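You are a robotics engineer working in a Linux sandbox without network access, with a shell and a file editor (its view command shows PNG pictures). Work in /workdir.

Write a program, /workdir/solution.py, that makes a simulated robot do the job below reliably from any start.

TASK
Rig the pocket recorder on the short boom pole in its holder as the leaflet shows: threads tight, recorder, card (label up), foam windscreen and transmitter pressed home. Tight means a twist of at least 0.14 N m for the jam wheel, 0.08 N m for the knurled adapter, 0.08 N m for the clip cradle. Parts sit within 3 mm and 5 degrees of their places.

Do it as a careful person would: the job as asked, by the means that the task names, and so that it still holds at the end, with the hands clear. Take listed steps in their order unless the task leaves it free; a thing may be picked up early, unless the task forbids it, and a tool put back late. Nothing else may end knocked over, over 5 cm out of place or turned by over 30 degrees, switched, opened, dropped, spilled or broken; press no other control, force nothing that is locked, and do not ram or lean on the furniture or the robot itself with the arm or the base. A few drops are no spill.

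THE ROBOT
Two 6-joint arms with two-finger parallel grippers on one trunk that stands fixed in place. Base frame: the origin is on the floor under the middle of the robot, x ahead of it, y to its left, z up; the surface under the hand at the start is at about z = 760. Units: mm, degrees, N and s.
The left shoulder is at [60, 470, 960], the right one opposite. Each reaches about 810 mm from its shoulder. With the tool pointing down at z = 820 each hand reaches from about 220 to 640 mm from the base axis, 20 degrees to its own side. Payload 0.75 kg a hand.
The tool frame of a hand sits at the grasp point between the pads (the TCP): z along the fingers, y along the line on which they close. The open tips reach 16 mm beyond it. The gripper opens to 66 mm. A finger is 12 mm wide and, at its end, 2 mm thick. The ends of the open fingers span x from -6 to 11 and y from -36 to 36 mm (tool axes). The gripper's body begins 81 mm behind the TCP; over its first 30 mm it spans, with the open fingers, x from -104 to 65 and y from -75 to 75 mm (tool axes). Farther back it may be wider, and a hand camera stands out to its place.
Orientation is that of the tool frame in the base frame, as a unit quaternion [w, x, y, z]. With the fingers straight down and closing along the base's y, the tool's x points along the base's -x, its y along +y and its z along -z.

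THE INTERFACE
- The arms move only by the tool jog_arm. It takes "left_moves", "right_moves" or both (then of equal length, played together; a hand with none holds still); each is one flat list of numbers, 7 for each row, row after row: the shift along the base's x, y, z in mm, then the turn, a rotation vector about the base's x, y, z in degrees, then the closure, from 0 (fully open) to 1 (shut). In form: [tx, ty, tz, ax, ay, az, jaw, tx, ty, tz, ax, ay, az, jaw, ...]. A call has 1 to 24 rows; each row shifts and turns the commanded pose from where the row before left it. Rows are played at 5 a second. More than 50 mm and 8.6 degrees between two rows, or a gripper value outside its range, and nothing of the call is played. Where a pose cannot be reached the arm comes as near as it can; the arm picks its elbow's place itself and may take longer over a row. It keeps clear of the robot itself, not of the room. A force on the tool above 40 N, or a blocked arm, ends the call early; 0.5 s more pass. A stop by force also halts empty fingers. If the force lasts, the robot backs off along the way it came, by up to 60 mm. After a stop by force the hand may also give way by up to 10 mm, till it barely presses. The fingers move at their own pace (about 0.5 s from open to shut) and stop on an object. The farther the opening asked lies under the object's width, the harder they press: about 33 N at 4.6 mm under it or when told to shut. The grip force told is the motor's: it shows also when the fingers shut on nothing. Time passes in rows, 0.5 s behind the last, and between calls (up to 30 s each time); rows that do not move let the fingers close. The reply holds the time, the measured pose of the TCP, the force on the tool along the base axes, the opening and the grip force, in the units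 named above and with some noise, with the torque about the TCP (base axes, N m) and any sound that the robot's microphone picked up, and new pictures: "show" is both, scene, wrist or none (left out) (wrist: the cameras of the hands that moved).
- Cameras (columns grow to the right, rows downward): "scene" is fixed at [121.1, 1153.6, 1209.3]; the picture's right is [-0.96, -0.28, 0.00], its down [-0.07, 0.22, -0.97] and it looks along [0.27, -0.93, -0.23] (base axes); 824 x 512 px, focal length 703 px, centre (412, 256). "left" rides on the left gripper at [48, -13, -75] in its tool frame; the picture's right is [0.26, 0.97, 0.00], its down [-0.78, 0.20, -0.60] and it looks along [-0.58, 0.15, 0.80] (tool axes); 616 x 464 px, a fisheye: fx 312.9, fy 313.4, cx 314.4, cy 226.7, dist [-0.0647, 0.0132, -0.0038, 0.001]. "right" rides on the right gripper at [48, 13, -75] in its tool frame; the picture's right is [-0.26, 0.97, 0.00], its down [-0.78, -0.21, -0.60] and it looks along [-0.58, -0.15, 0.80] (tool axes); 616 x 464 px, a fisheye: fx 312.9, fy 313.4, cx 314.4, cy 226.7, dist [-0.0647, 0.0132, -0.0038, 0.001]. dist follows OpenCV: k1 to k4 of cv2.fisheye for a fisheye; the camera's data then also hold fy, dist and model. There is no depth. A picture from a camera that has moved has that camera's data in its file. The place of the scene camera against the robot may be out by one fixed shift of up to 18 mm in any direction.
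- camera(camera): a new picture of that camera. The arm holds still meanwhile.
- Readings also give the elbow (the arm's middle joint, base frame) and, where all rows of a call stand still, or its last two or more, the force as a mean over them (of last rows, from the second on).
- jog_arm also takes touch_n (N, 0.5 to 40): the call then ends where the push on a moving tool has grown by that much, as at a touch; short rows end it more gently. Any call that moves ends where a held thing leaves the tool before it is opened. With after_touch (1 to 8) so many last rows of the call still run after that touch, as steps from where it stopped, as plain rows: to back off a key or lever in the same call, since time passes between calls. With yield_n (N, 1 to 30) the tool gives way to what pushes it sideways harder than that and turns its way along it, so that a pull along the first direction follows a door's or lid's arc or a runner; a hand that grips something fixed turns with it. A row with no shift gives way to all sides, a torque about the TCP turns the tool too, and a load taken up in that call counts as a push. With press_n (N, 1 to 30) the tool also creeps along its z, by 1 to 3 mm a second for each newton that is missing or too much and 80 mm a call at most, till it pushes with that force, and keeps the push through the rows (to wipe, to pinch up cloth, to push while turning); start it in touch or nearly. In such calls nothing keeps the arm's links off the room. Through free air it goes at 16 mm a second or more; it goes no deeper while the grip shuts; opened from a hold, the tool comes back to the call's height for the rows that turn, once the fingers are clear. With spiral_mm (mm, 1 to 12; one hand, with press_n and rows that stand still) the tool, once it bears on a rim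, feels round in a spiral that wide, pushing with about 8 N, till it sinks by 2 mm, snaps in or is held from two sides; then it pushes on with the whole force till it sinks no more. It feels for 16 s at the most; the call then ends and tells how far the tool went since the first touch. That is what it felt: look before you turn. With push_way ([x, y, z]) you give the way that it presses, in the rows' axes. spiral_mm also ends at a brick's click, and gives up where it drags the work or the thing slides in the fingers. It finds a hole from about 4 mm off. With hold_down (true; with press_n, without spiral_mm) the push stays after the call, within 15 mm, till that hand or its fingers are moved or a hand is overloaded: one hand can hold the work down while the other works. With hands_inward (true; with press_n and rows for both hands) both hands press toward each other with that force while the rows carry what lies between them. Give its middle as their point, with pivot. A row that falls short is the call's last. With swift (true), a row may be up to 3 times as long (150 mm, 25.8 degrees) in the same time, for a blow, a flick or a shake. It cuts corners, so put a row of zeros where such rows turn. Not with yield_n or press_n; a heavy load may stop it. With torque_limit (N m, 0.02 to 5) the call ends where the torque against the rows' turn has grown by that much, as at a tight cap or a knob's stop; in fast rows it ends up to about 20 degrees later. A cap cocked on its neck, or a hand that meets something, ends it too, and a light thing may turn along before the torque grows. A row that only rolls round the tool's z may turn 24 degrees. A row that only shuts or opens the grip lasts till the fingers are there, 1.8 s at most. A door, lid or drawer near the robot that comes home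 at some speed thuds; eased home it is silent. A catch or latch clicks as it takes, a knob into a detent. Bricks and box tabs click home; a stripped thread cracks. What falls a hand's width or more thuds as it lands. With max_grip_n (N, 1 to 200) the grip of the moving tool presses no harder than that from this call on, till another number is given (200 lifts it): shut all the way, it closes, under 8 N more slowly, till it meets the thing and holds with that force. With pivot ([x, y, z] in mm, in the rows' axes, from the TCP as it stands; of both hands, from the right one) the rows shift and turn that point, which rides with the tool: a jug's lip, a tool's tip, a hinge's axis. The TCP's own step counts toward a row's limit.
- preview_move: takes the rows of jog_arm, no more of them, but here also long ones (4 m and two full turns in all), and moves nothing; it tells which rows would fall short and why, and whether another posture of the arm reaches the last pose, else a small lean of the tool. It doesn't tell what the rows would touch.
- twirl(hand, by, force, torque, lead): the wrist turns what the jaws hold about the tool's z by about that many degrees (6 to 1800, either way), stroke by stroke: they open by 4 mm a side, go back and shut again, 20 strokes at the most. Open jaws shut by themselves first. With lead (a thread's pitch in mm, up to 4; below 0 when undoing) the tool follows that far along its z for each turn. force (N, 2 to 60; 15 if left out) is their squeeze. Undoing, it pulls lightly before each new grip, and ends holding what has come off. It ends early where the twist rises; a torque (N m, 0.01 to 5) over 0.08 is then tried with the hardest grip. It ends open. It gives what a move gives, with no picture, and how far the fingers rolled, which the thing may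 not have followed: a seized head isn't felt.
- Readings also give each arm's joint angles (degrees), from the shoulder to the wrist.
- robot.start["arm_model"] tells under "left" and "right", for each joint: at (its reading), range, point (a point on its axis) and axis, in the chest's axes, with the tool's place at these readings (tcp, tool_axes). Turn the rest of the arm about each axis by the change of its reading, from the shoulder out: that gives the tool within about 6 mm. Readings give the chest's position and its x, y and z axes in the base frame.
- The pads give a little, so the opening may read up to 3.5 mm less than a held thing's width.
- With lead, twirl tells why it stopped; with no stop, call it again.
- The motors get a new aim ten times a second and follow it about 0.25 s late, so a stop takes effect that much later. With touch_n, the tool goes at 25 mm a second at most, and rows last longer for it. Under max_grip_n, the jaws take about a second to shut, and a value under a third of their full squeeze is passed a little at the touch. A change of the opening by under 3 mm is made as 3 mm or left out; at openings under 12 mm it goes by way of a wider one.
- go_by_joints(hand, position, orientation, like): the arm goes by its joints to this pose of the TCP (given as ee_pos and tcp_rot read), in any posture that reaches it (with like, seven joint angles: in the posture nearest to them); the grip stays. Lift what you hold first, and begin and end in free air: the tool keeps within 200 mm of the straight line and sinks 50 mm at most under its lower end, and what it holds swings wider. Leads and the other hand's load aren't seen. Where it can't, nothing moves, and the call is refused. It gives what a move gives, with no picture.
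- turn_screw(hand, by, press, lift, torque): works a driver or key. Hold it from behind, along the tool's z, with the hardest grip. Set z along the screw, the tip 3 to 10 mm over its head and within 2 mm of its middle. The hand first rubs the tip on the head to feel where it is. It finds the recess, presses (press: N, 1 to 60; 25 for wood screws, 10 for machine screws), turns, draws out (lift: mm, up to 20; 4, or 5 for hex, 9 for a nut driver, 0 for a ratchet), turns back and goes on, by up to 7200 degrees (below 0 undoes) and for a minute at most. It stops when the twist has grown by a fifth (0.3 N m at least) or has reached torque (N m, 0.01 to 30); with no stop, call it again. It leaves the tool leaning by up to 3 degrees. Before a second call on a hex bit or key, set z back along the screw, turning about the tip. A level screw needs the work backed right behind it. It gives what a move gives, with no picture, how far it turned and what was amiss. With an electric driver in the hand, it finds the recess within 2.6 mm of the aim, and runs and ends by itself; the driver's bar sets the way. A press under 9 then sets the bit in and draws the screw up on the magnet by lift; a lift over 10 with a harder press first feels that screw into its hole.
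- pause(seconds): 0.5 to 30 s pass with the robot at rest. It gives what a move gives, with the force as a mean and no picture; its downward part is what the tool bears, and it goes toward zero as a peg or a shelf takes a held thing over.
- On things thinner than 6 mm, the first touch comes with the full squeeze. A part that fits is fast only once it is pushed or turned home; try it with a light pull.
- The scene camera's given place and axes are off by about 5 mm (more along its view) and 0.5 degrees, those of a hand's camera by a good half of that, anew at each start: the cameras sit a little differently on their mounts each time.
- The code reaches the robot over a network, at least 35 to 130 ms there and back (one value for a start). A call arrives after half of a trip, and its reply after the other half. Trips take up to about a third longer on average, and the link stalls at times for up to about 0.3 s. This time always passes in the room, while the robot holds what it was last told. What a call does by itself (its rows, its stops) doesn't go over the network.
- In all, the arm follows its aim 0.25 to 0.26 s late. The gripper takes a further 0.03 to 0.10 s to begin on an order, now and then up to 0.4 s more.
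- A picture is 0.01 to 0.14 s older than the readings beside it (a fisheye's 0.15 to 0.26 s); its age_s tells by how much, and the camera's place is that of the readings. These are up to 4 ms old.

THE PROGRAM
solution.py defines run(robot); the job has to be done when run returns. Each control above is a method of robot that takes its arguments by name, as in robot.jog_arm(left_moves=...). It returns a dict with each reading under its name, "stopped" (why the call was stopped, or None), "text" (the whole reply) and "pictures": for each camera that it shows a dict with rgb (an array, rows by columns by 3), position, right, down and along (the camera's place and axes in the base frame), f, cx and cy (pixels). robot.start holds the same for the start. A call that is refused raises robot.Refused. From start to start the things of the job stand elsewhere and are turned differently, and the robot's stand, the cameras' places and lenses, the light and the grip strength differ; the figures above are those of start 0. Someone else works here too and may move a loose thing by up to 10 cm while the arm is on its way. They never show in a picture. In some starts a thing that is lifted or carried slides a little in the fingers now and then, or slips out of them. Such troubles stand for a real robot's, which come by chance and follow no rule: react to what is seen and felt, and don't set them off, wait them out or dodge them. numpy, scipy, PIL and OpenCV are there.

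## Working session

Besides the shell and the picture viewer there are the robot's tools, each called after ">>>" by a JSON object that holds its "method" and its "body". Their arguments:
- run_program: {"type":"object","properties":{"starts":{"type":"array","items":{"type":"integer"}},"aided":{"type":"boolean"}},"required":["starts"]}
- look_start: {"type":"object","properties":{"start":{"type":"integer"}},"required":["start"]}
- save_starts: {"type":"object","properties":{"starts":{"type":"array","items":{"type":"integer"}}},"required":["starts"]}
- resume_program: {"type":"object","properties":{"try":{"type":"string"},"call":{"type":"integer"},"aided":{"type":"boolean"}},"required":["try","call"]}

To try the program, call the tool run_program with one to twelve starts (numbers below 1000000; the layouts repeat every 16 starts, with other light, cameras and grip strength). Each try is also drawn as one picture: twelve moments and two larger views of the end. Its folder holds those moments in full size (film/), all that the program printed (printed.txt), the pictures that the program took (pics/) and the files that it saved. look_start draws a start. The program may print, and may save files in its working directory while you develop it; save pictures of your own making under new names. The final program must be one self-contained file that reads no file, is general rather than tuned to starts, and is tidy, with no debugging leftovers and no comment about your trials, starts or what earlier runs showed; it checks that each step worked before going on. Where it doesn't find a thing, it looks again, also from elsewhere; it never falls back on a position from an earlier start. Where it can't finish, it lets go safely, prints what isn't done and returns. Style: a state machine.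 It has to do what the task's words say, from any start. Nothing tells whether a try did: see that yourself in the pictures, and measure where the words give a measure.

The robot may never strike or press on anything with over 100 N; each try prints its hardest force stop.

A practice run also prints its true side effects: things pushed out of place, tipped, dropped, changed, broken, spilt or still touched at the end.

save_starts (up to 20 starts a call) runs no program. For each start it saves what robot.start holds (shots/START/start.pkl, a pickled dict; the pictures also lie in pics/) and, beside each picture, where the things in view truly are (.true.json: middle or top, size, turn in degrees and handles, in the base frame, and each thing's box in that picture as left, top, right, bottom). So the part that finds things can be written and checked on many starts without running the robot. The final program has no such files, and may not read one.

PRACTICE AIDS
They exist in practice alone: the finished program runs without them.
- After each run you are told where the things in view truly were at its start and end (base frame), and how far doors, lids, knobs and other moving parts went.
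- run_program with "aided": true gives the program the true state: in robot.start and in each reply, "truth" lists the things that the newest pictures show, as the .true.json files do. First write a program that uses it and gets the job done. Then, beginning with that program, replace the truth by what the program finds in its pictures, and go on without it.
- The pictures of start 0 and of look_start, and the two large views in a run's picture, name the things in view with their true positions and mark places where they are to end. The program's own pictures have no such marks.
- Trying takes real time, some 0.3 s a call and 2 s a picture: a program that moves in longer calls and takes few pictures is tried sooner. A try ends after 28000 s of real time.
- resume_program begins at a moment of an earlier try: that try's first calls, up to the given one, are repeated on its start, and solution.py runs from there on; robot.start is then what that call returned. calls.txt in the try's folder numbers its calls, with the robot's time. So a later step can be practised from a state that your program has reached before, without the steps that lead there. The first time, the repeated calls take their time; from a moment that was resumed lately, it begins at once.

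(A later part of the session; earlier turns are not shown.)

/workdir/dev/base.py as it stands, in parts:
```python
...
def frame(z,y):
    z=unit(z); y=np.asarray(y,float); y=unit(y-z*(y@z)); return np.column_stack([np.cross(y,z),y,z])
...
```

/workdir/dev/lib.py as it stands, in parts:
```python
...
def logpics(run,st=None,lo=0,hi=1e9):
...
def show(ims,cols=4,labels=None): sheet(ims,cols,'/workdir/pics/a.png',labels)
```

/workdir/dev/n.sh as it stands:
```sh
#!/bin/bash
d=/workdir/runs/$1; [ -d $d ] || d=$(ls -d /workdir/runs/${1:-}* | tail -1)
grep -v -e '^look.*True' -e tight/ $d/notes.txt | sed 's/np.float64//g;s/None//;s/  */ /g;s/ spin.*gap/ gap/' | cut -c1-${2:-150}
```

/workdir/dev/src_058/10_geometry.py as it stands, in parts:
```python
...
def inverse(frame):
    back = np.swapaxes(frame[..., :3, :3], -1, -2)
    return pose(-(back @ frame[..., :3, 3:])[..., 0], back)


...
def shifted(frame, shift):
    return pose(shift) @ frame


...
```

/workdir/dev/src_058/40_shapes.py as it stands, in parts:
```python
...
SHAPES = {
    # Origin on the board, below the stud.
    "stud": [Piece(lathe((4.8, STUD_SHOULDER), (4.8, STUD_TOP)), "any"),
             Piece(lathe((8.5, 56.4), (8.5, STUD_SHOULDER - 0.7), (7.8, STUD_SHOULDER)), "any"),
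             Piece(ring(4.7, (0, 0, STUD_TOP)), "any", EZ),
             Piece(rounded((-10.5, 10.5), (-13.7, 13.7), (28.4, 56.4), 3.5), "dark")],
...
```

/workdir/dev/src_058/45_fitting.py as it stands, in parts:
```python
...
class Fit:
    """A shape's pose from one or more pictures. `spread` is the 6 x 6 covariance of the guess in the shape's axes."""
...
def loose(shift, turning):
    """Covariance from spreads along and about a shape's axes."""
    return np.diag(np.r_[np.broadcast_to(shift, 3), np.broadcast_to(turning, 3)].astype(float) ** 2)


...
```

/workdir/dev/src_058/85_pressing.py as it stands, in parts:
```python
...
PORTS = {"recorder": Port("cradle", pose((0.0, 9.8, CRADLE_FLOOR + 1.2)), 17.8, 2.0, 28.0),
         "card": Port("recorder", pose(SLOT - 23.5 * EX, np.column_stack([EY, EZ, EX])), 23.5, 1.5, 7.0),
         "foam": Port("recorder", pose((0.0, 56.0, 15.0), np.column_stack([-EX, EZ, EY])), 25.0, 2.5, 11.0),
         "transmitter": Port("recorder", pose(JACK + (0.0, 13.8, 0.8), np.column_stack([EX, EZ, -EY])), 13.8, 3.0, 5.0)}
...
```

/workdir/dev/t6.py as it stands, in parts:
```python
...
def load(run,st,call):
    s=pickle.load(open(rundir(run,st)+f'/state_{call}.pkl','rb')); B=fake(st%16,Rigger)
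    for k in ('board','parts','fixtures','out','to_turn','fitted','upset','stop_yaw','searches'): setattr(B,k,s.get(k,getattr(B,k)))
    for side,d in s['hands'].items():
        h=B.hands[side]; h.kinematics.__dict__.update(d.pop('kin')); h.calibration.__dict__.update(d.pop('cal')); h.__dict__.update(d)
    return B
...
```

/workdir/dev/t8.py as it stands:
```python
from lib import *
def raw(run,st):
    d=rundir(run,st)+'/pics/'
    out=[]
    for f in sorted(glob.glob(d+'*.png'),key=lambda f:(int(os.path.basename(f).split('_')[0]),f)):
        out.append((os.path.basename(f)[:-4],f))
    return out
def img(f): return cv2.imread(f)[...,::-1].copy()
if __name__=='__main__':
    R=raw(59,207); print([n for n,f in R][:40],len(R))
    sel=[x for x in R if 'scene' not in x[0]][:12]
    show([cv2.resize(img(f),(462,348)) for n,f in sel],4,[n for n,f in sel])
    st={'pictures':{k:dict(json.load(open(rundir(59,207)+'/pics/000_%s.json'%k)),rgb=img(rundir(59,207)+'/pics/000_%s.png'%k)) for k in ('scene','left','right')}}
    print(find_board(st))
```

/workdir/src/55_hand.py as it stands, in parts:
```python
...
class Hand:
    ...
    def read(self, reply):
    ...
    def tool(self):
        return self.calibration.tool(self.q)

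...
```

```bash
cd /workdir/dev; cat >> w4.py <<'EOF'
for o in out:
    if o[-1]>13 or o[4]<100: print(o)
EOF
python w4.py | tail -20; cat /workdir/runs/059_start204/calls.txt | wc -l; ls /workdir/runs/059_start204/pics | wc -l; cat rec.py
```

```text
[[   1.    666.     69.      0.     -1.      0.64]
 [   1.    730.5    96.16    0.     22.      1.45]
 [   1.    820.7   117.9   752.8   100.9     2.9 ]
 [   1.   1217.    180.   1192.    187.5     5.68]
 [   1.   1543.1   281.   1515.3   288.     10.98]
 [   1.   2000.    326.   1992.    337.     25.79]]
(60, 'left', True, 818, np.int64(280), 500, np.int64(261), np.float64(22.899554352113253))
(64, 'left', True, 1080, np.int64(98), 1078, np.int64(109), np.float64(17.882597257455686))
(64, 'right', True, 1401, np.int64(95), 1383, np.int64(86), np.float64(5.280891839839698))
(67, 'right', True, 1119, np.int64(85), 1084, np.int64(72), np.float64(10.701265154862705))
(71, 'left', True, 1084, np.int64(98), 1064, np.int64(94), np.float64(5.221503486113185))
(76, 'left', True, 818, np.int64(305), 814, np.int64(288), np.float64(21.319917901466447))
(92, 'left', True, 758, np.int64(295), 698, np.int64(293), np.float64(17.010324567342458))
(100, 'left', True, 1277, np.int64(97), 1245, np.int64(109), np.float64(3.1615539745683114))
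(103, 'left', True, 1048, np.int64(69), 1022, np.int64(82), np.float64(8.92718276349845))
(108, 'left', True, 754, np.int64(216), 744, np.int64(285), np.float64(25.79084737536938))
(112, 'left', True, 1123, np.int64(155), 985, np.int64(70), np.float64(13.336743822794853))
(112, 'right', True, 1341, np.int64(97), 1328, np.int64(89), np.float64(3.8368241020364837))
(119, 'left', True, 1208, np.int64(92), 1198, np.int64(95), np.float64(2.0890486100260595))
(204, 'left', True, 1346, np.int64(201), 1332, np.int64(229), np.float64(24.55119899654561))
1268
374
import pickle, time, traceback
LOG = []
_out = open('notes.txt', 'w')
np.set_printoptions(linewidth=200, suppress=True, precision=1)


def tilt_of(frame):
    return math.degrees(math.acos(np.clip(frame[2, 2], -1.0, 1.0)))


def note(*a):
    print(*a, file=_out, flush=True)


_look = Hand.look


def _logged_look(self, cells=0):
    guess = self.tool @ self.calibration.mount
    p = _look(self, cells)
    LOG.append(dict(side=self.side, rgb=p.rgb, lens=dict(f=p.focal[0], fy=p.focal[1], cx=p.centre[0], cy=p.centre[1], dist=p.dist),
                    frame=p.frame, tool=p.tool, located=p.located, gap=self.gap, gain=self.gain, q=self.q, load=self.load, seat=self.seat,
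                    call=CALLS[0], time=self.robot.last.get('time', 0), truth=self.robot.last.get('truth')))
    note('look', len(LOG) - 1, 'call', CALLS[0], self.side, p.located, small_steps(guess, p.frame))
    return p


Hand.look = _logged_look
CALLS = [0]


class Counted:
    def __init__(self, robot):
        self.robot, self.start, self.Refused, self.last = robot, robot.start, robot.Refused, robot.start

    def __getattr__(self, name):
        def call(**k):
            CALLS[0] += 1
            r = getattr(self.robot, name)(**k)
            self.__dict__['last'] = r
            t = [l for l in r['text'].split('\n') if not (l.startswith(('time', 'left_', 'right_', 'chest', 'stops so')) or 'joints allow' in l)]
            if name != 'camera' and (t or r.get('stopped')):
                note('   call', CALLS[0], name, r.get('stopped'), t)
            return r
        return call


def off_truth(B, name, frame):
    """fitted middle minus true centre, fitted and true tilt"""
    for t in LOG[-1].get('truth') or []:
        if t['name'] == NAMES[name]:
            pts = apply(frame, solid_points(name))
            return 'TRUTH %s tilt %d/%d' % (apply(frame, middle_of(name)) + TRUE_BOARD(ROBOT[0]) - t['centre'], tilt_of(frame), t['tilt'])
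    return ''


def dump():
    for e in LOG:
        if not isinstance(e['rgb'], bytes):
            e['rgb'] = cv2.imencode('.png', e['rgb'])[1].tobytes()
    pickle.dump(LOG, open('log.pkl', 'wb'))
    pickle.dump(READS, open('reads.pkl', 'wb'))


_run = run


def experiment(robot):
    ROBOT.append(robot)
    if 'STATE' in globals():
        B = restore(robot, STATE)
        B.__class__ = Rigger
        print('stuck', work(B, B.extra['state']))
        for side in list(B.out): B.park(B.hands[side])
    else:
        _run(robot)


ROBOT, TW = [], []


def enter_state(B, state):
    B.extra = dict(state=state)
    if CALLS[0] and 'truth' in ROBOT[0].start:
        r = ROBOT[0].camera(camera=list(B.out)[0])
        for t in r.get('truth', []):
            if t['name'] in [NAMES[k] for k in NAMES if k in PREVIOUS[0] or (k == 'adapter' and 'tighten the cradle' == PREVIOUS[0]) or (k == 'cradle' and 'press' in PREVIOUS[0])]: note('   TRUE', t['name'], t['centre'], t['yaw'], t['tilt'])
    PREVIOUS[0] = state
    checkpoint(B, state)


PREVIOUS = ['']


def run(robot):
    try:
        experiment(Counted(robot))
    except Exception:
        note(traceback.format_exc())
        print(traceback.format_exc()[-600:])
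    dump()


def state_of(B):
    return dict(fur_side=B.fur_side, board=B.board, parts=B.parts, fixtures=B.fixtures, out=B.out, to_turn=B.to_turn, fitted=B.fitted, pressed=B.pressed, snapped=B.snapped, pops=B.pops, jostled=B.jostled, upset=B.upset, searches=B.searches, slides=B.slides, doubts=B.doubts, stop_yaw=B.stop_yaw, holds={k: (h.side, g) for k, (h, g) in B.holds.items()}, extra=getattr(B, 'extra', {}),
                hands={s: {k: v for k, v in h.__dict__.items() if k not in ('robot', 'reply', 'calibration', 'kinematics')}
                       | dict(cal={k: v for k, v in h.calibration.__dict__.items() if k != 'kinematics'}, kin=h.kinematics.__dict__)
                       for s, h in B.hands.items()})


def checkpoint(B, tag=''):
    pickle.dump(state_of(B), open('state_%d.pkl' % CALLS[0], 'wb'))
    note('CHECKPOINT', CALLS[0], tag)


def restore(robot, text):
    import base64, zlib
    s = pickle.loads(zlib.decompress(base64.b64decode(text)))
    B = Bench.__new__(Bench)
    B.board, B.parts, B.fixtures, B.out, B.extra = s['board'], s['parts'], s['fixtures'], s['out'], s['extra']
    B.random, B.hands, B.pictures = np.random.default_rng(1), {}, []
    for side, d in s['hands'].items():
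        h = B.hands[side] = Hand.__new__(Hand)
        h.kinematics = Kinematics.__new__(Kinematics)
        h.kinematics.__dict__.update(d.pop('kin'))
        h.calibration = Calibration.__new__(Calibration)
        h.calibration.__dict__.update(d.pop('cal'), kinematics=h.kinematics)
        h.__dict__.update(d, robot=robot)
    CALLS[0] = RESUMED_AT
    B.to_turn = s.get('to_turn', {'wheel': 1380.0})
    B.fitted, B.slides, B.stop_yaw = s.get('fitted', set()), s['slides'], s['stop_yaw']
    B.pressed, B.pops, B.snapped = s['pressed'], s['pops'], s.get('snapped', set())
    B.jostled = s.get('jostled', False)
    B.fur_side = s.get("fur_side", 142.0)
    B.doubts = s.get('doubts', dict.fromkeys(WIDTHS, 0))
    B.upset, B.searches = s.get('upset', set()), s.get('searches', dict.fromkeys(WIDTHS, 0))
    B.holds = {k: (B.hands[side], g) for k, (side, g) in s.get('holds', {}).items()}
    return B


def true_of(robot, B, name):
    for t in robot.camera(camera='scene').get('truth', []):
        if name in t['name']:
            return np.array(t['centre']) - TRUE_BOARD(robot), t['yaw'], t['tilt']


def TRUE_BOARD(robot, keep=[]):
    if not keep:
        for t in robot.start.get('truth', []) + robot.robot.camera(camera='scene')['truth']:
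            if t['name'] == 'work board':
                keep.append(np.array([t['centre'][0], t['centre'][1], 771.0]))
    return keep[0]


READS = []
_send = Hand.send


def _logged_send(self, *a, **k):
    r = _send(self, *a, **k)
    READS.append(dict(side=self.side, call=CALLS[0], q=self.q, aim=self.aim, force=self.force, moment=self.moment, gap=self.gap))
    return r


Hand.send = _logged_send
```

View /workdir/runs/059_start204/film.png

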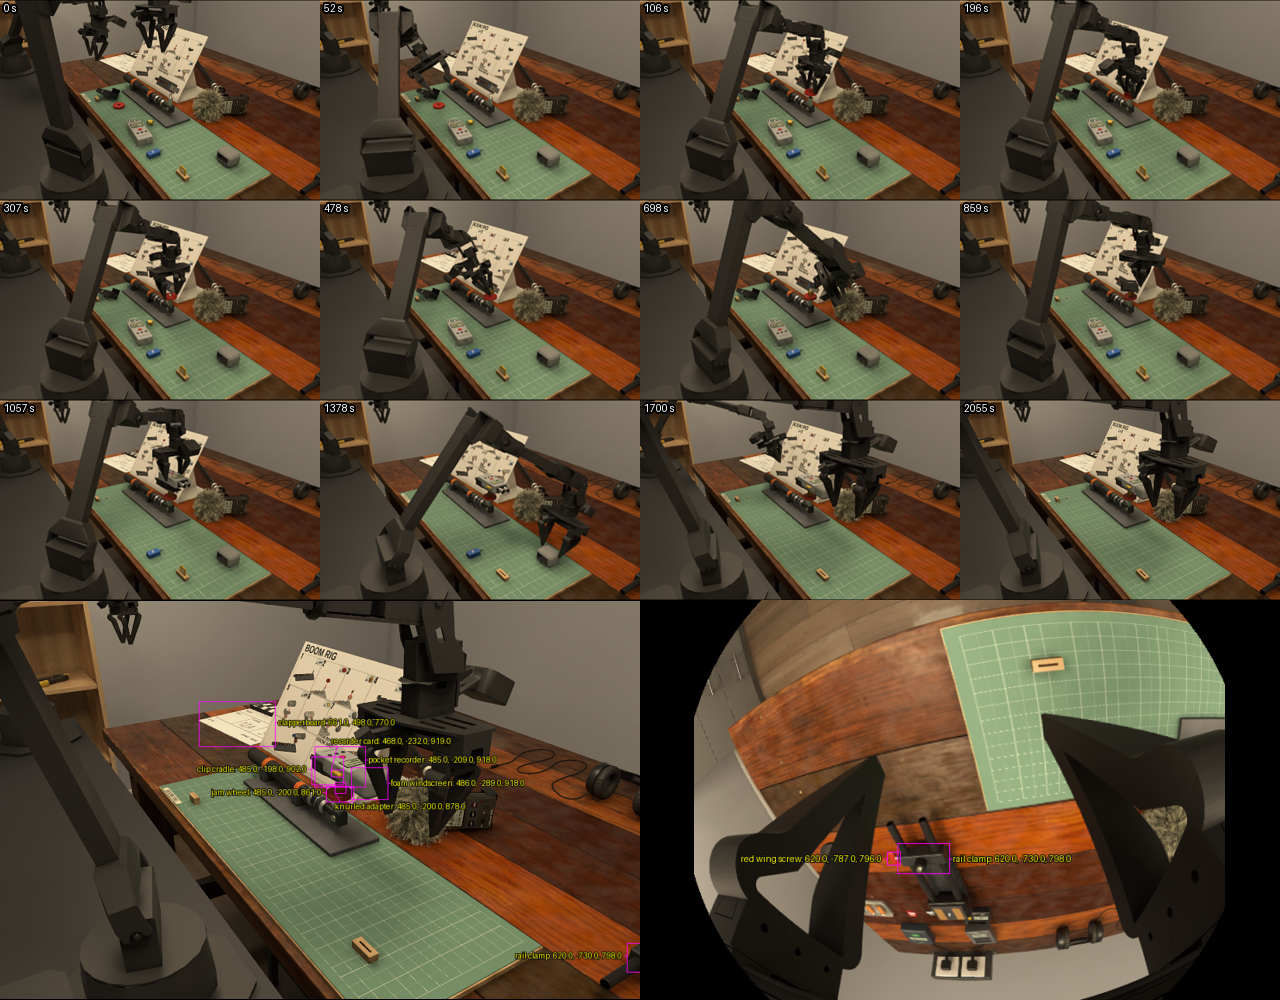

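```bash
cd /workdir; grep -n "heard\|thud\|snap\|pop" runs/059_start204/calls.txt | head -20; sed -n 1,3p runs/059_start204/calls.txt | cut -c1-300; ls runs/059_start204/pics | grep png | sort -n | tr '\n' ' ' | sed 's/.png//g' | tail -c 1500
```

```text
1 2.6 s jog_arm
2 4.8 s jog_arm
3 5.8 s jog_arm
ht 312_right 317_right 326_right 329_right 336_right 343_right 347_right 352_right 475_right 478_right 482_right 486_right 489_right 493_right 497_left 504_left 507_left 518_left 521_left 528_right 534_right 538_right 547_right 550_right 557_right 564_right 567_right 570_right 679_right 682_right 685_right 688_right 691_right 697_right 701_right 705_right 711_right 729_right 732_right 747_right 773_right 776_right 779_right 782_right 786_right 790_right 793_right 799_right 803_right 806_right 811_right 825_right 840_right 843_right 846_right 849_right 856_right 859_right 864_right 893_right 896_right 903_right 906_right 909_right 939_right 942_right 945_right 948_right 951_right 955_right 958_right 966_right 969_right 972_right 978_right 988_right 1004_right 1007_right 1010_right 1013_right 1017_right 1020_right 1023_right 1029_right 1033_right 1036_right 1041_right 1053_right 1065_right 1074_left 1089_right 1092_right 1095_right 1098_right 1102_right 1106_right 1113_right 1116_right 1120_right 1124_right 1127_right 1131_left 1135_left 1140_right 1143_right 1146_right 1153_right 1160_left 1163_left 1169_right 1174_left 1177_left 1180_left 1188_left 1191_left 1194_left 1197_left 1204_left 1210_right 1213_right 1216_right 1219_right 1226_right 1231_left 1234_left 1237_left 1246_right 1251_left 1257_right 1260_right 1267_right 1272_left 1275_left 1278_left 1285_left 1290_right 1293_right 1296_right 1303_right 1309_left 1312_left 1315_left 1322_left 1325_left 1329_left 1332_left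 
```

```bash
cd /workdir/dev; cat > v1.py <<'EOF'
from t8 import *
import sys
run,st,lo,hi=map(int,sys.argv[1:5])
sel=[(n,f) for n,f in raw(run,st) if lo<=int(n.split('_')[0])<=hi]
show([cv2.resize(img(f)[20:400,100:520],(378,342)) for n,f in sel],4,[n for n,f in sel])
EOF
python v1.py 59 204 1017 1106; sed -n '1035,1092p' ../runs/059_start204/calls.txt | tr '\n' ';'
```

```text
1035 1579.0 s jog_arm;1036 1581.6 s jog_arm;1037 1582.6 s jog_arm;1038 1582.6 s camera;1039 1588.2 s jog_arm;1040 1589.5 s jog_arm;1041 1590.5 s jog_arm;1042 1590.6 s camera;1043 1592.0 s jog_arm;1044 1593.1 s jog_arm;1045 1594.5 s jog_arm;1046 1595.9 s jog_arm;1047 1600.9 s jog_arm;1048 1601.8 s jog_arm;1049 1601.9 s camera;1050 1604.8 s jog_arm;1051 1605.8 s jog_arm;1052 1605.8 s camera;1053 1609.5 s jog_arm;1054 1610.5 s jog_arm;1055 1610.6 s camera;1056 1616.5 s jog_arm;1057 1617.6 s jog_arm;1058 1618.6 s jog_arm;1059 1618.7 s camera;1060 1624.0 s jog_arm;1061 1625.0 s jog_arm;1062 1625.0 s camera;1063 1628.3 s jog_arm;1064 1633.3 s jog_arm;1065 1634.3 s jog_arm;1066 1634.4 s camera;1067 1649.5 s jog_arm;1068 1652.2 s jog_arm;1069 1653.2 s jog_arm;1070 1653.2 s camera;1071 1658.7 s jog_arm;1072 1664.1 s jog_arm;1073 1665.3 s jog_arm;1074 1666.2 s jog_arm;1075 1666.3 s camera;1076 1668.0 s jog_arm;1077 1669.0 s jog_arm;1078 1669.0 s camera;1079 1676.0 s jog_arm;1080 1677.0 s jog_arm;1081 1677.1 s camera;1082 1681.2 s jog_arm;1083 1682.1 s jog_arm;1084 1683.9 s jog_arm;1085 1684.9 s jog_arm;1086 1686.5 s jog_arm;1087 1687.5 s jog_arm;1088 1687.5 s camera;1089 1693.2 s jog_arm;1090 1694.6 s jog_arm;1091 1700.0 s jog_arm;1092 1701.8 s jog_arm;
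```

View /workdir/pics/a.png

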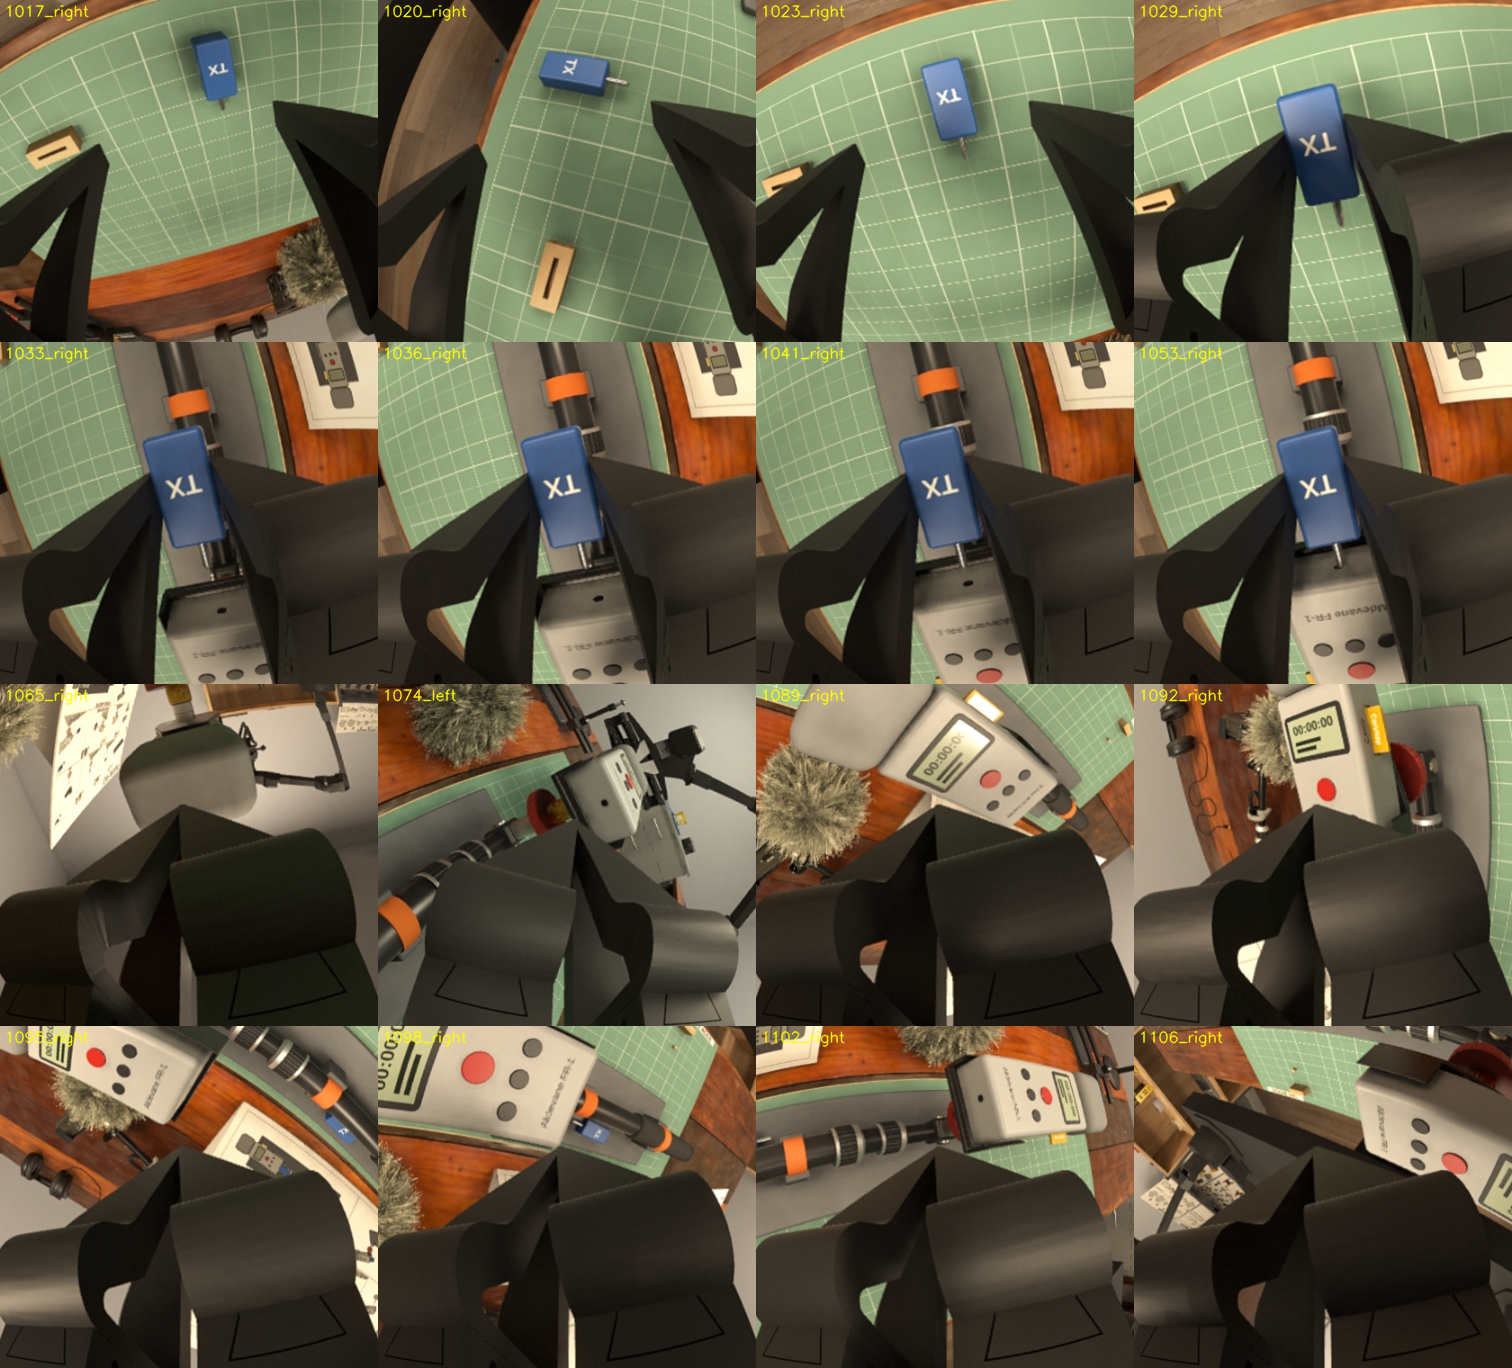

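```bash
cd /workdir/dev; cat > v2.py <<'EOF'
from t8 import *
D=dict(raw(59,204))
ims=[];lab=[]
for n in ('1033_right','1036_right','1041_right','1053_right'):
    d=json.load(open(D[n][:-4]+'.json')); print(n,d['position'],np.round(d['along'],3))
    ims.append(cv2.resize(img(D[n])[200:340,260:400],(420,420),interpolation=cv2.INTER_CUBIC)); lab.append(n)
R=raw(59,207); print(' '.join(n for n,f in R[150:240]))
show(ims,4,lab)
EOF
python v2.py; ./n.sh 058_start113 170 | grep -n "set in the transmitter" | head; grep -n "CHECKPOINT\|TROUBLE" ../runs/058_start113/notes.txt | tail -14
```

```text
1033_right [498.1, -80.9, 1026.1] [-0.18 -0.29 -0.94]
1036_right [498.0, -91.3, 1020.3] [-0.19 -0.29 -0.94]
1041_right [499.7, -93.1, 1025.2] [-0.18 -0.31 -0.93]
1053_right [503.1, -108.0, 1025.3] [-0.2  -0.28 -0.94]
1051_right 1054_right 1057_right 1060_right 1068_right 1071_right 1074_right 1077_right 1087_right 1101_right 1104_right 1107_right 1110_right 1113_right 1116_right 1119_right 1126_right 1130_right 1133_right 1139_right 1152_right 1164_right 1172_left 1195_right 1198_right 1201_right 1204_right 1207_right 1210_right 1217_right 1220_right 1223_right 1226_right 1230_right 1234_right 1239_right 1242_right 1245_right 1248_right 1252_right 1255_right 1269_right 1272_right 1275_right 1278_right 1281_right 1284_right 1289_right 1292_right 1299_right 1303_right 1312_right 1315_right 1318_right 1322_right 1326_right 1330_right 1337_right 1341_right 1351_right 1354_right 1357_right 1362_right 1366_right 1369_right 1376_right 1380_right 1383_right 1389_right 1402_right 1416_right 1424_left 1442_right 1445_right 1448_right 1451_right 1458_right 1461_right 1464_right 1467_right 1471_right 1480_left 1497_right 1500_right 1503_right 1506_right 1513_right 1516_right 1519_right 1522_right
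249:CHECKPOINT 896 set in the transmitter
286:CHECKPOINT 975 set in the transmitter
287:TROUBLE 975 set in the transmitter the recorder has come loose 
318:CHECKPOINT 1026 set in the transmitter
400:CHECKPOINT 896 set in the transmitter
437:CHECKPOINT 940 press the transmitter home
453:TROUBLE 970 press the transmitter home the transmitter was not seen in its place 
456:CHECKPOINT 975 set in the transmitter
457:TROUBLE 975 set in the transmitter the recorder has come loose 
459:CHECKPOINT 980 set in the recorder
461:CHECKPOINT 981 press the recorder home
483:CHECKPOINT 1022 set in the card
485:CHECKPOINT 1023 press the card home
488:CHECKPOINT 1024 set on the foam
490:CHECKPOINT 1025 press the foam home
493:CHECKPOINT 1026 set in the transmitter
544:CHECKPOINT 1097 press the transmitter home
576:CHECKPOINT 1157 leave the rig tight
```

View /workdir/pics/a.png

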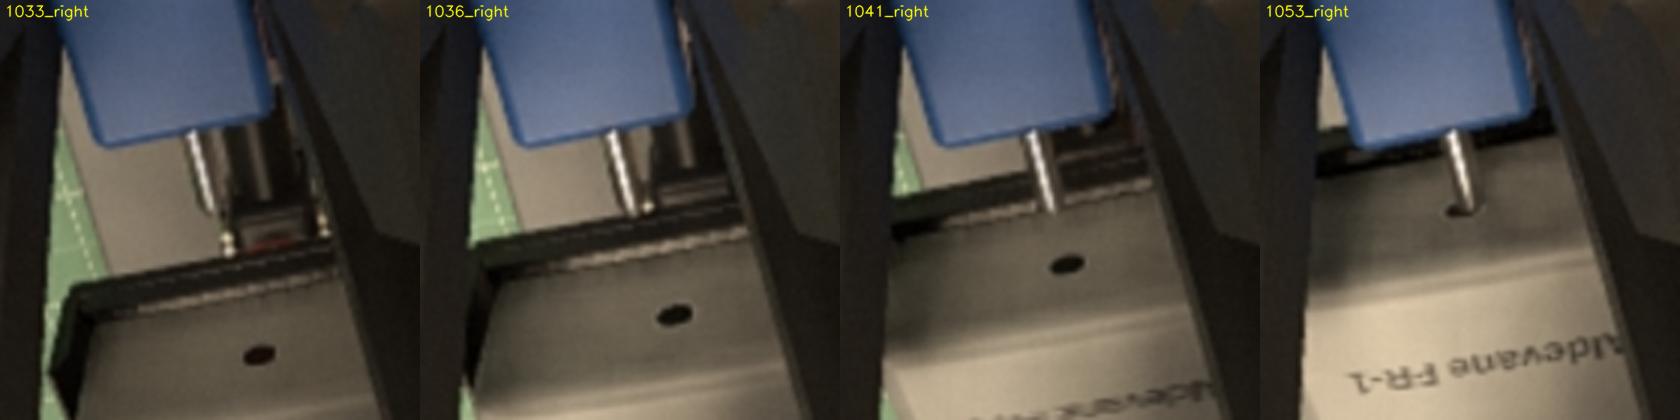

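```bash
cd /workdir/dev; sed -n 75,171p ../src/45_fitting.py; sed -n 66,146p ../src/40_shapes.py; sed -n 400,452p ../runs/058_start113/notes.txt | cut -c1-190
```

```text
            owners.append(np.full(free.sum(), index))
        points, ways, owners = np.vstack(points), np.vstack(ways), np.concatenate(owners)
        self.whole = len(points)
        self.picture, self.count = picture, 0
        if not self.whole:
            return
        world = apply(frame, points)
        pixels = picture.pixels(world)
        free = picture.shows(pixels) & (world[:, 2] > -0.5)
        for others, place in covers:
            back = inverse(place)
            for other in others:
                if other.facing is None:
                    free &= ~other.covers(apply(back, picture.frame[:3, 3]), apply(back, world), 0.5)
        self.points, self.owners, self.pixels = points[free], owners[free], pixels[free]
        self.count = int(free.sum())
        if not self.count:
            return
        tangent = unit(picture.pixels(apply(frame, self.points + 0.1 * ways[free])) - self.pixels)
        self.normals = np.stack([tangent[:, 1], -tangent[:, 0]], axis=1)
        self.search(pieces, tangent, reach)

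    def search(self, pieces, tangent, reach):
        steps = np.arange(-reach - 2.0, reach + 2.01, 0.5)
        line = self.pixels[:, None] + steps[:, None] * self.normals[:, None]
        colour = sum(self.picture.sample(self.picture.soft, line + k * tangent[:, None]) for k in (-1, 0, 1)) / 3
        share = np.ones(colour.shape[:2])
        plain = np.zeros(self.count, bool)
        for index in np.unique(self.owners):
            mine = self.owners == index
            share[mine] = tint_share(colour[mine], pieces[index].tint)
            plain[mine] = pieces[index].tint == "any"
        level = np.sqrt(colour)
        change = norm(level[:, 5:-3] - level[:, 3:-5])
        inside, outside = share[:, :-8], share[:, 8:]
        fitting = np.where(plain[:, None], 1.0, inside * (1.0 - 0.75 * outside))
        peak = np.zeros(change.shape, bool)
        peak[:, 1:-1] = (change[:, 1:-1] >= change[:, :-2]) & (change[:, 1:-1] > change[:, 2:])
        strength = peak * np.minimum(np.sqrt(change / 1.2), 1.3) * step_up(change, 0.1, 0.3) * fitting
        strength *= self.picture.sample(self.picture.hidden, line[:, 4:-4], cv2.INTER_NEAREST) == 0
        best = np.clip((strength * np.exp(-(steps[4:-4] / reach) ** 2)).argmax(axis=1), 1, change.shape[1] - 2)
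        rows = np.arange(self.count)
        before, here, after = (change[rows, best + k] for k in (-1, 0, 1))
        self.offset = steps[4:-4][best] + 0.25 * np.clip((before - after) / (before - 2 * here + after - 1e-6), -1, 1)
        self.strength = np.minimum(strength[rows, best], 1.0)

    def slopes(self, frame):
        """Pixels that each point moves outward for a shift (mm) or turn (degrees) in the shape's own axes."""
        moves = np.concatenate([np.broadcast_to(np.eye(3), (self.count, 3, 3)),
                                np.radians(np.cross(np.eye(3), self.points[:, None]))], axis=1)
        pixels = self.picture.pixels(apply(frame, self.points[:, None] + 0.05 * moves))
        return ((pixels - self.pixels[:, None]) * self.normals[:, None]).sum(axis=2) / 0.05


class Fit:
    """A shape's pose from one or more pictures. `spread` is the 6 x 6 covariance of the guess in the shape's axes."""

    def __init__(self, pictures, pieces, guess, spread, reaches=(10, 7, 5, 3, 2, 2), covers=()):
        self.frame, self.spread, self.quality, self.seen, self.count = guess, spread, 0.0, 0.0, 0
        prior = np.linalg.inv(spread)
        for reach in reaches:
            views = [Edges(picture, pieces, self.frame, reach, covers) for picture in pictures]
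            views = [view for view in views if view.count >= 8]
            if not views:
                self.quality = self.seen = 0.0
                return
            slope = np.vstack([view.slopes(self.frame) for view in views])
            offset = np.concatenate([view.offset for view in views])
            strength = np.concatenate([view.strength for view in views])
            away, step = step_to(guess, self.frame), np.zeros(6)
            for scale in (0.8 * reach, 0.5 * reach, 0.35 * reach, 0.35 * reach):
                weight = strength / (1 + ((offset - slope @ step) / scale) ** 2) ** 2 / (0.35 * reach + 0.3) ** 2
                information = (slope * weight[:, None]).T @ slope + prior
                step = np.linalg.solve(information, (slope * weight[:, None]).T @ offset - prior @ away)
            self.frame, self.spread = nudged(self.frame, step), np.linalg.inv(information)
            self.quality = float(np.mean(np.minimum(2 * strength, 1.0) * np.exp(-(offset - slope @ step) ** 2)))
            self.seen = max(view.count / view.whole for view in views)
            self.count = len(offset)

    @property
    def support(self):
        """For choosing between fits that show different amounts of their outline."""
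        return (self.quality - 0.35) * self.count


def loose(shift, turning):
    """Covariance from spreads along and about a shape's axes."""
    return np.diag(np.r_[np.broadcast_to(shift, 3), np.broadcast_to(turning, 3)].astype(float) ** 2)


def loose_in_world(frame, shift, turning, centre=None):
    """The same from spreads along and about the outer axes, with turns about a given centre."""
    change = np.eye(6)
    if centre is not None:
        change[:3, 3:] = np.radians(np.cross(np.eye(3), frame[:3, 3] - centre)).T
    change = np.kron(np.eye(2), frame[:3, :3].T) @ change
    return change @ loose(shift, turning) @ change.T
    points = np.array(points, float)
    return np.vstack([points, points * (-1, 1, 1)])


def slab(outline, low, high):
    return np.array([(x, y, z) for x, y in outline for z in (low, high)], float)


WHEEL_HEIGHT, ADAPTER_BODY, ADAPTER_HEIGHT = 9.2, 16.8, 23.6
STUD_SHOULDER, STUD_TOP = 85.7, 101.2
CRADLE_FLOOR = 19.5
SLOT = np.array([26.0, 23.4, 16.1])
JACK = np.array([0.0, -55.1, 18.2])
MOUTH = np.array([20.3, 11.2, 0.0])
CLIPPED_CORNER = np.array([10.7, 0.0, 1.3])

SHAPES = {
    # Origin on the board, below the stud.
    "stud": [Piece(lathe((4.8, STUD_SHOULDER), (4.8, STUD_TOP)), "any"),
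             Piece(lathe((8.5, 56.4), (8.5, STUD_SHOULDER - 0.7), (7.8, STUD_SHOULDER)), "any"),
             Piece(ring(4.7, (0, 0, STUD_TOP)), "any", EZ),
             Piece(rounded((-10.5, 10.5), (-13.7, 13.7), (28.4, 56.4), 3.5), "dark")],
    "holder": [Piece(corners((-54.5, 54.5), (-54, 310), (0, 8)), "dark"),
               Piece(np.vstack([ring(16, (0, y, 42.5), axis=1) for y in (225, 375)]), "dark"),
               Piece(np.vstack([ring(12, (0, y, 42.5), axis=1) for y in (-13, 225)]), "dark"),
               Piece(lathe((8.5, 8), (8.5, STUD_TOP)), "any")],
    # Origin in the middle of the lower face.
    "wheel": [Piece(lathe((22.9, 0), (23.95, 1), (23.95, WHEEL_HEIGHT - 1), (22.9, WHEEL_HEIGHT)), "red"),
              Piece(ring(4.9, (0, 0, WHEEL_HEIGHT)), "any", EZ), Piece(ring(4.9, (0, 0, 0)), "any", -EZ)],
    # Origin in the mouth of the bore, z toward the screw.
    "adapter": [Piece(lathe((8.5, 0), (9.1, 0.6), (9.1, ADAPTER_BODY - 0.6), (8.5, ADAPTER_BODY)), "brass"),
                Piece(lathe((3.0, ADAPTER_BODY), (3.0, ADAPTER_HEIGHT)), "steel"),
                Piece(ring(4.8, (0, 0, 0)), "dark", -EZ), Piece(ring(8.9, (0, 0, ADAPTER_BODY)), "glaring yellow", EZ)],
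    # Origin in the mouth of the threaded boss, y toward the nose.
    "cradle": [Piece(mirrored(slab([(29.2, -49.6), (29.2, -16), (16.5, 42), (15.2, 44.3), (12.3, 45.5)],
                                   CRADLE_FLOOR - 3.5, CRADLE_FLOOR)), "dark"),
               Piece(corners((27.2, 29.2), (-49.6, -16), (CRADLE_FLOOR - 3.5, 38.5)), "dark"),
               Piece(corners((-27.2, -29.2), (-49.6, -16), (CRADLE_FLOOR - 3.5, 38.5)), "dark"),
               Piece(corners((-29.2, 29.2), (-49.6, -47.4), (CRADLE_FLOOR - 3.5, CRADLE_FLOOR + 4)), "dark"),
               Piece(lathe((10, 0), (10, CRADLE_FLOOR - 3)), "dark")],
    # Origin in the middle of the underside, y toward the microphones.
    "recorder": [Piece(rounded((-26, 26), (-55.1, 55.1), (0, 30.2), 3.9), "pale"),
                 Piece(corners((-19.5, 19.5), (55, 59.5), (4, 26)), "dark"),
                 Piece(corners((-19, 19), (59.5, 80), (5, 25)), None),
                 Piece(corners((-20.9, 20.9), (13.6, 41.3), (30.4,)), "dark", EZ),
                 Piece(corners((-18.3, 18.3), (16.2, 38.8), (30.5,)), "bright", EZ),
                 Piece(ring(6.5, (0, -3.75, 30.5)), "red", EZ),
                 Piece(SLOT + corners((0.1,), (-13.5, 13.5), (-2.3, 2.3)), "dark", EX),
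                 Piece(ring(2.2, JACK - 0.1 * EY, axis=1), "dark", -EY)]
    + [Piece(ring(4.1, (x, -21.85, 30.5)), "dark", EZ) for x in (-14.05, 0, 14.05)],
    # Origin in the middle of the leading edge, which goes in along -z; the label faces +y.
    "card": [Piece([(x, y, z) for x, z in ((-12, 0), (8, 0), (12, 4), (12, 32), (-12, 32)) for y in (-1.05, 1.05)],
                   "yellow")],
    # Origin in the middle of the mouth, which goes on along -z.
    "foam": [Piece(rounded((-29.1, 29.1), (-21.2, 21.2), (0, 48), 11.9), "pale"),
             Piece(MOUTH * corners((-1, 1), (-1, 1), (0,)), "dark", -EZ)],
    # Origin at the tip of the plug, which goes in along -z.
    "transmitter": [Piece(rounded((-10, 10), (-8.1, 8.1), (13.8, 53.9), 2.3), "blue"),
                    Piece(lathe((0.8, 0), (1.6, 1.5), (1.6, 13.8)), "steel")],
}
WIDTHS = {"wheel": 47.0, "adapter": 18.0, "cradle": 58.4, "recorder": 52.0, "card": 2.1, "foam": 58.0,
          "transmitter": 20.0}
FINGER = [np.array([(-0.8, 0, 14.8), (8.8, 0, 14.8), (-0.8, 1.8, 14.8), (8.8, 1.8, 14.8), (-27.2, 7.5, -57.6),
                    (21, 5, -37), (19.2, 25, -37), (-27.2, 26, -57.6)]),
          np.vstack([ring(8.3, (19.6, y, -49.8), axis=1, count=12) for y in (5.7, 26.5)]),
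          corners((-27, 24), (6, 30), (-56, -81))]


def held_pieces(name, squash, sight):
    """Seen from the hand, foam is squashed, flat faces glare and the adapter's far rim gives no edge end-on."""
    if name in ("card", "transmitter"):
        return [Piece(SHAPES[name][0].points, "glaring " + SHAPES[name][0].tint)] + SHAPES[name][1:]
    if name == "foam":
        return moved(SHAPES[name], np.diag(np.r_[1.0 - squash, 1.0]))
    if name == "adapter" and abs(sight[2]) > 0.75:
        return [Piece(SHAPES[name][0].points, None)] + SHAPES[name][1:]
    return SHAPES[name]


def finger_pieces(gap):
    return [Piece((points + (0, gap / 2, 0)) * (1, side, 1), "dark") for points in FINGER for side in (-1, 1)]
CHECKPOINT 896 set in the transmitter
look 117 call 899 right True [-1.  -1.3 -0.8 -0.  -0.   0.1]
look 118 call 902 right True [ 0.3 -0.2 -0.1 -0.   0.  -0. ]
find transmitter 241 (array([ -61.7, -160.5,    8.1]), array([0., 1., 0.]), 0.87, 'TRUTH [-0.6 -0.6  0.3] tilt 89/90')
plug [[2.7, 8.6], [0.2, 0.5]]
plan transmitter right grip [ 0.  -0.9  0.5] [0.  0.5 0.9] 20.0 direct None
look 119 call 905 right True [-0.4 -0.4 -0.3 -0.   0.   0.1]
refit transmitter [ 0.6 -0.3  0.   0.  -0.6  0.2] 0.62 1.0 TRUTH [-0.7 -0.8  0. ] tilt 89/90
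take transmitter [ 0.5  0.3  0.2 -0.4  0.3 -0.2] [ 3.   2.1 -1.6]
look 120 call 913 right True [ 0.1  0.1  0.1  0.  -0.1 -0.1]
   tight/wide 0.8 0.8 0.67 [-0.1  0.2 -0.   0.2  0.1 -0.2]
inspect transmitter [-0.4 -0.2  0.1 -0.7  0.6 -0.1] 0.8 0.67 18.9 TRUTH [-0.5 -0.4 -0.2] tilt 89/90
look 121 call 917 right True [-0.1  0.   0.5  0.1 -0.1 -0.1]
   tight/wide 0.71 0.72 0.68 [-0.1  0.2 -0.   0.3  0.  -0.4]
inspect transmitter [ 0.1  0.4 -0.2  0.5 -0.1 -0.1] 0.71 0.66 18.9 TRUTH [0.5 0.4 1.2] tilt 90/91
sight [-0.3 -0.   0.8 -0.1  0.   0.1] 0.66 0.34
look 122 call 920 right True [-0.1 -0.6 -0.3  0.   0.  -0.1]
   tight/wide 0.74 0.76 0.67 [ 0.2 -1.2  0.1 -2.  -0.3 -0.2]
inspect transmitter [ 0.2 -0.8  0.  -1.4 -0.4  0. ] 0.74 0.67 18.9 TRUTH [ 0.3 -0.2  0.5] tilt 88/91
sight [ 0.1  0.8 -0.7  0.   0.  -0. ] 0.82 0.31
look 123 call 926 right True [ 0.2 -0.4 -0.3  0.  -0.  -0. ]
   tight/wide 0.69 0.7 0.67 [-0.  -0.3  0.  -0.5 -0.1 -0.7]
inspect transmitter [ 0.1 -0.2  0.1 -0.8 -0.2 -0. ] 0.69 0.67 18.9 TRUTH [0.5 0.7 0.9] tilt 89/93
sight [-0.1 -0.1 -0.1 -0.   0.  -0.1] 0.84 0.41
near 930 [ 0.1 -4.5 17.   1.  -0.4 -0. ] F [7.6 5.4 1.1] 18.9
enter 0 0 931 [-0.1  0.6 13.5  2.  -0.3 -0.2] F [-4.1 -3.7 -3.9] 18.9
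enter 0 0 932 [-0.4  0.3 13.5  2.  -0.3 -0.2] F [7.2 6.4 0.4] 18.9
enter 0.9 0 933 [-0.3  0.3 13.2  2.1 -0.3 -0.2] F [ 1.8  2.  -1.3] 18.9
enter 3 0 934 [-0.5 -0.  13.   2.2 -0.2 -0.3] F [-0.3  3.5 -2.2] 18.9
enter 3 1 935 [-0.4 -1.3 12.1  2.2 -0.5  0. ] F [ 5.5  7.5 -0.1] 18.9
   call 936 jog_arm None ['heard: pop']
enter 3 1 936 [ 0.3 -0.3 10.4  2.2 -0.1  0.6] F [3.8 6.2 1.6] 18.9
enter 3 1 937 [ 1.   1.1  8.9 -0.2  0.1  0.3] F [ 9.1 11.3  0.3] 18.9
look 124 call 939 right True [-0.3 -0.1  0.   0.1  0.  -0. ]
   tight/wide 0.69 0.72 0.56 [-0.8  3.9 -0.5  3.4  0.8  0.6]
inspect transmitter [-0.  -0.2 -0.  -0.6 -0.1 -0. ] 0.69 0.59 18.9 TRUTH [ 0.6 -0.2  0.3] tilt 89/93
   TRUE plug-in transmitter [487.0, -31.0, 924.0] -179.0 93
CHECKPOINT 940 press the transmitter home
press 1.5 941 8.9 [ 0.7  0.  -1.4] F [10.2 11.2  0.6] 18.9
press 2.5 942 7.9 [ 0.7  0.  -3.4] F [-3.7 -0.1 -2.4] 18.9
press 2.5 943 8.3 [ 0.5  0.  -1. ] F [ 8.4 11.8  1.9] 18.9
press 3.5 944 7.9 [ 0.9  0.  -1. ] F [ 1.3  6.7 -0.5] 18.9
press 4.5 945 7.8 [ 0.6  0.  -1.2] F [ 8.1 12.6  1. ] 18.9
   call 947 jog_arm None ['heard: thud']
look 125 call 951 right True [-0.6  0.3  0.3 -0.1  0.   0.1]
look 126 call 954 right True [ 0.1  0.1  0.7  0.1 -0.   0.1]
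recorder [-0.8 -0.9  1.9 -2.2  1.8  0. ] -178.7 0.72 stack [75.1  0.5] 0.51
look 127 call 957 right True [-0.2  1.   0.3  0.  -0.   0.1]
look 128 call 961 right True [ 0.5  1.8  0.1 -0.3  0.1  0. ]
fit transmitter [-0.  0. -2. -0. -0.  0.] 0.0
look 129 call 965 right True [ 0.1  0.4 -0.2 -0.1  0.1 -0.1]
look 130 call 970 left True [ 1.6 -0.  -0.2 -0.2  0.2 -0. ]
fit transmitter [-0.  0. -2. -0. -0.  0.] 0.0
```

```bash
cd /workdir/dev; cat > v3.py <<'EOF'
from t8 import *
import re
def check(P,name,seat,parts,gives):
    way=-(parts['recorder']@PORTS[name].home)[:3,2]
    covers=[(SHAPES[n],f) for n,f in parts.items() if n not in('recorder','holder','stud',name)]+[(SHAPES[name],P.tool@seat)]
    fits=[Fit([P],SHAPES['recorder'],shifted(parts['recorder'],g*way),loose(1.5,0.6),(8,6,4,3,2,2),covers) for g in gives]
    outs=[(inverse(f.frame@PORTS[name].home)@P.tool@seat)[:3,3] for f in fits]
    return fits,outs
if __name__=='__main__':
  name=sys.argv[1]
  for run in map(int,sys.argv[2:]):
    for d in sorted(glob.glob('/workdir/runs/%03d_start*'%run)):
        st=int(d.split('start')[1])
        if not os.path.exists(d+'/log.pkl'): continue
        cps=[(int(m[1]),m[2]) for m in re.finditer(r'CHECKPOINT (\d+) (.*)',open(d+'/notes.txt').read())]
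        for (c0,s0),(c1,s1) in zip(cps,cps[1:]):
            if s0.startswith('set') and s0.endswith(name) and s1.startswith('press') and c1>c0+5:
                S=pickle.load(open(d+'/state_%d.pkl'%c1,'rb'))
                L=[P for P in logpics(run,st,c0,c1) if P.e['load']==name]
                if not L: continue
                P=L[-1]; seat=S['hands'][P.e['side']]['seat']
                fits,outs=check(P,name,seat,S['parts'],(0,3,6,9))
                b=int(np.argmax([f.support for f in fits]))
                print(st,c1,'old %.1f'%(inverse(S['parts']['recorder']@PORTS[name].home)@P.tool@seat)[2,3],'new',outs[b].round(1),'q %.2f seen %.2f'%(fits[b].quality,fits[b].seen),' '.join('%.1f/%.0f'%(o[2],f.support) for o,f in zip(outs,fits)))
EOF
python v3.py transmitter 57 58
```

```text
100 1167 old 7.1 new [-0.1  0.   7.3] q 0.71 seen 0.39 7.3/89 7.3/89 13.2/-36 15.8/-30
101 1114 old 8.7 new [-0.4  1.7  9. ] q 0.89 seen 0.20 9.0/67 9.0/67 16.2/2 18.3/3
102 844 old 6.5 new [-0.1 -0.1  6.6] q 0.64 seen 0.55 6.6/98 6.6/97 7.9/71 16.7/-26
104 919 old 7.0 new [-0.   0.8  6.7] q 0.58 seen 0.46 6.7/38 9.1/35 11.6/27 14.5/22
105 882 old 7.5 new [-0.2  1.1  7. ] q 0.76 seen 0.54 7.0/100 8.3/96 10.1/78 15.8/-9
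106 882 old 9.1 new [-0.   0.2  9. ] q 0.78 seen 0.58 9.0/130 9.4/128 10.5/124 17.6/-15
107 880 old 6.9 new [-0.   0.7  6.7] q 0.77 seen 0.60 6.7/119 7.5/118 8.5/111 15.6/-4
108 1090 old 9.2 new [0.1 0.8 9.2] q 0.73 seen 0.58 9.2/112 9.9/109 11.1/99 19.1/-24
109 881 old 9.2 new [0.  0.4 9.3] q 0.77 seen 0.58 9.3/118 10.0/117 11.0/110 17.4/-12
110 1054 old 9.3 new [-0.3  0.8 10. ] q 0.90 seen 0.27 9.9/87 10.0/87 10.0/87 16.0/-5
99 840 old 9.0 new [ 0.2 -1.5  9. ] q 0.73 seen 0.41 9.0/95 9.0/94 10.3/72 18.6/-28
111 876 old 6.3 new [0.3 0.  6.4] q 0.66 seen 0.55 6.4/79 7.5/76 8.8/72 15.2/-21
112 1032 old 8.7 new [-1.3 -0.2 17.6] q 0.69 seen 0.19 8.8/5 11.8/5 14.7/0 17.6/9
113 940 old 8.9 new [ 0.4 -2.2  9.8] q 0.81 seen 0.44 9.8/127 9.8/126 12.2/85 19.2/-22
113 1097 old 9.8 new [-0.2  0.8  9.4] q 0.70 seen 0.38 9.4/30 12.2/30 15.0/26 18.0/18
114 1197 old 6.0 new [-0.2  1.5  6.3] q 0.94 seen 0.19 6.3/76 6.3/76 12.0/12 14.4/6
115 829 old 6.1 new [ 0.  -0.7  6.1] q 0.82 seen 0.41 6.1/123 6.2/122 12.8/-19 15.9/-8
116 968 old 7.0 new [ 0.  -0.6  6.8] q 0.87 seen 0.41 6.8/132 6.8/133 12.8/-25 15.7/-15
117 1377 old 9.5 new [ 0.1  1.  10.1] q 0.83 seen 0.23 10.1/66 10.2/65 12.0/7 18.8/-1
118 860 old 6.1 new [ 0.1 -0.9  6. ] q 0.84 seen 0.38 6.0/124 6.0/124 13.6/-34 13.8/-14
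119 937 old 5.9 new [-0.3  2.3  5.9] q 0.86 seen 0.23 5.9/73 5.9/73 11.6/2 14.2/7
120 924 old 10.0 new [-0.1  0.7  9.7] q 0.58 seen 0.55 9.7/47 12.0/45 14.6/36 17.3/31
121 915 old 9.3 new [0.4 0.6 9.8] q 0.68 seen 0.57 9.8/87 10.9/82 12.5/65 19.4/-30
122 858 old 8.5 new [-0.  -0.7 11.8] q 0.73 seen 0.60 10.9/112 11.8/118 12.2/113 17.4/-32
```

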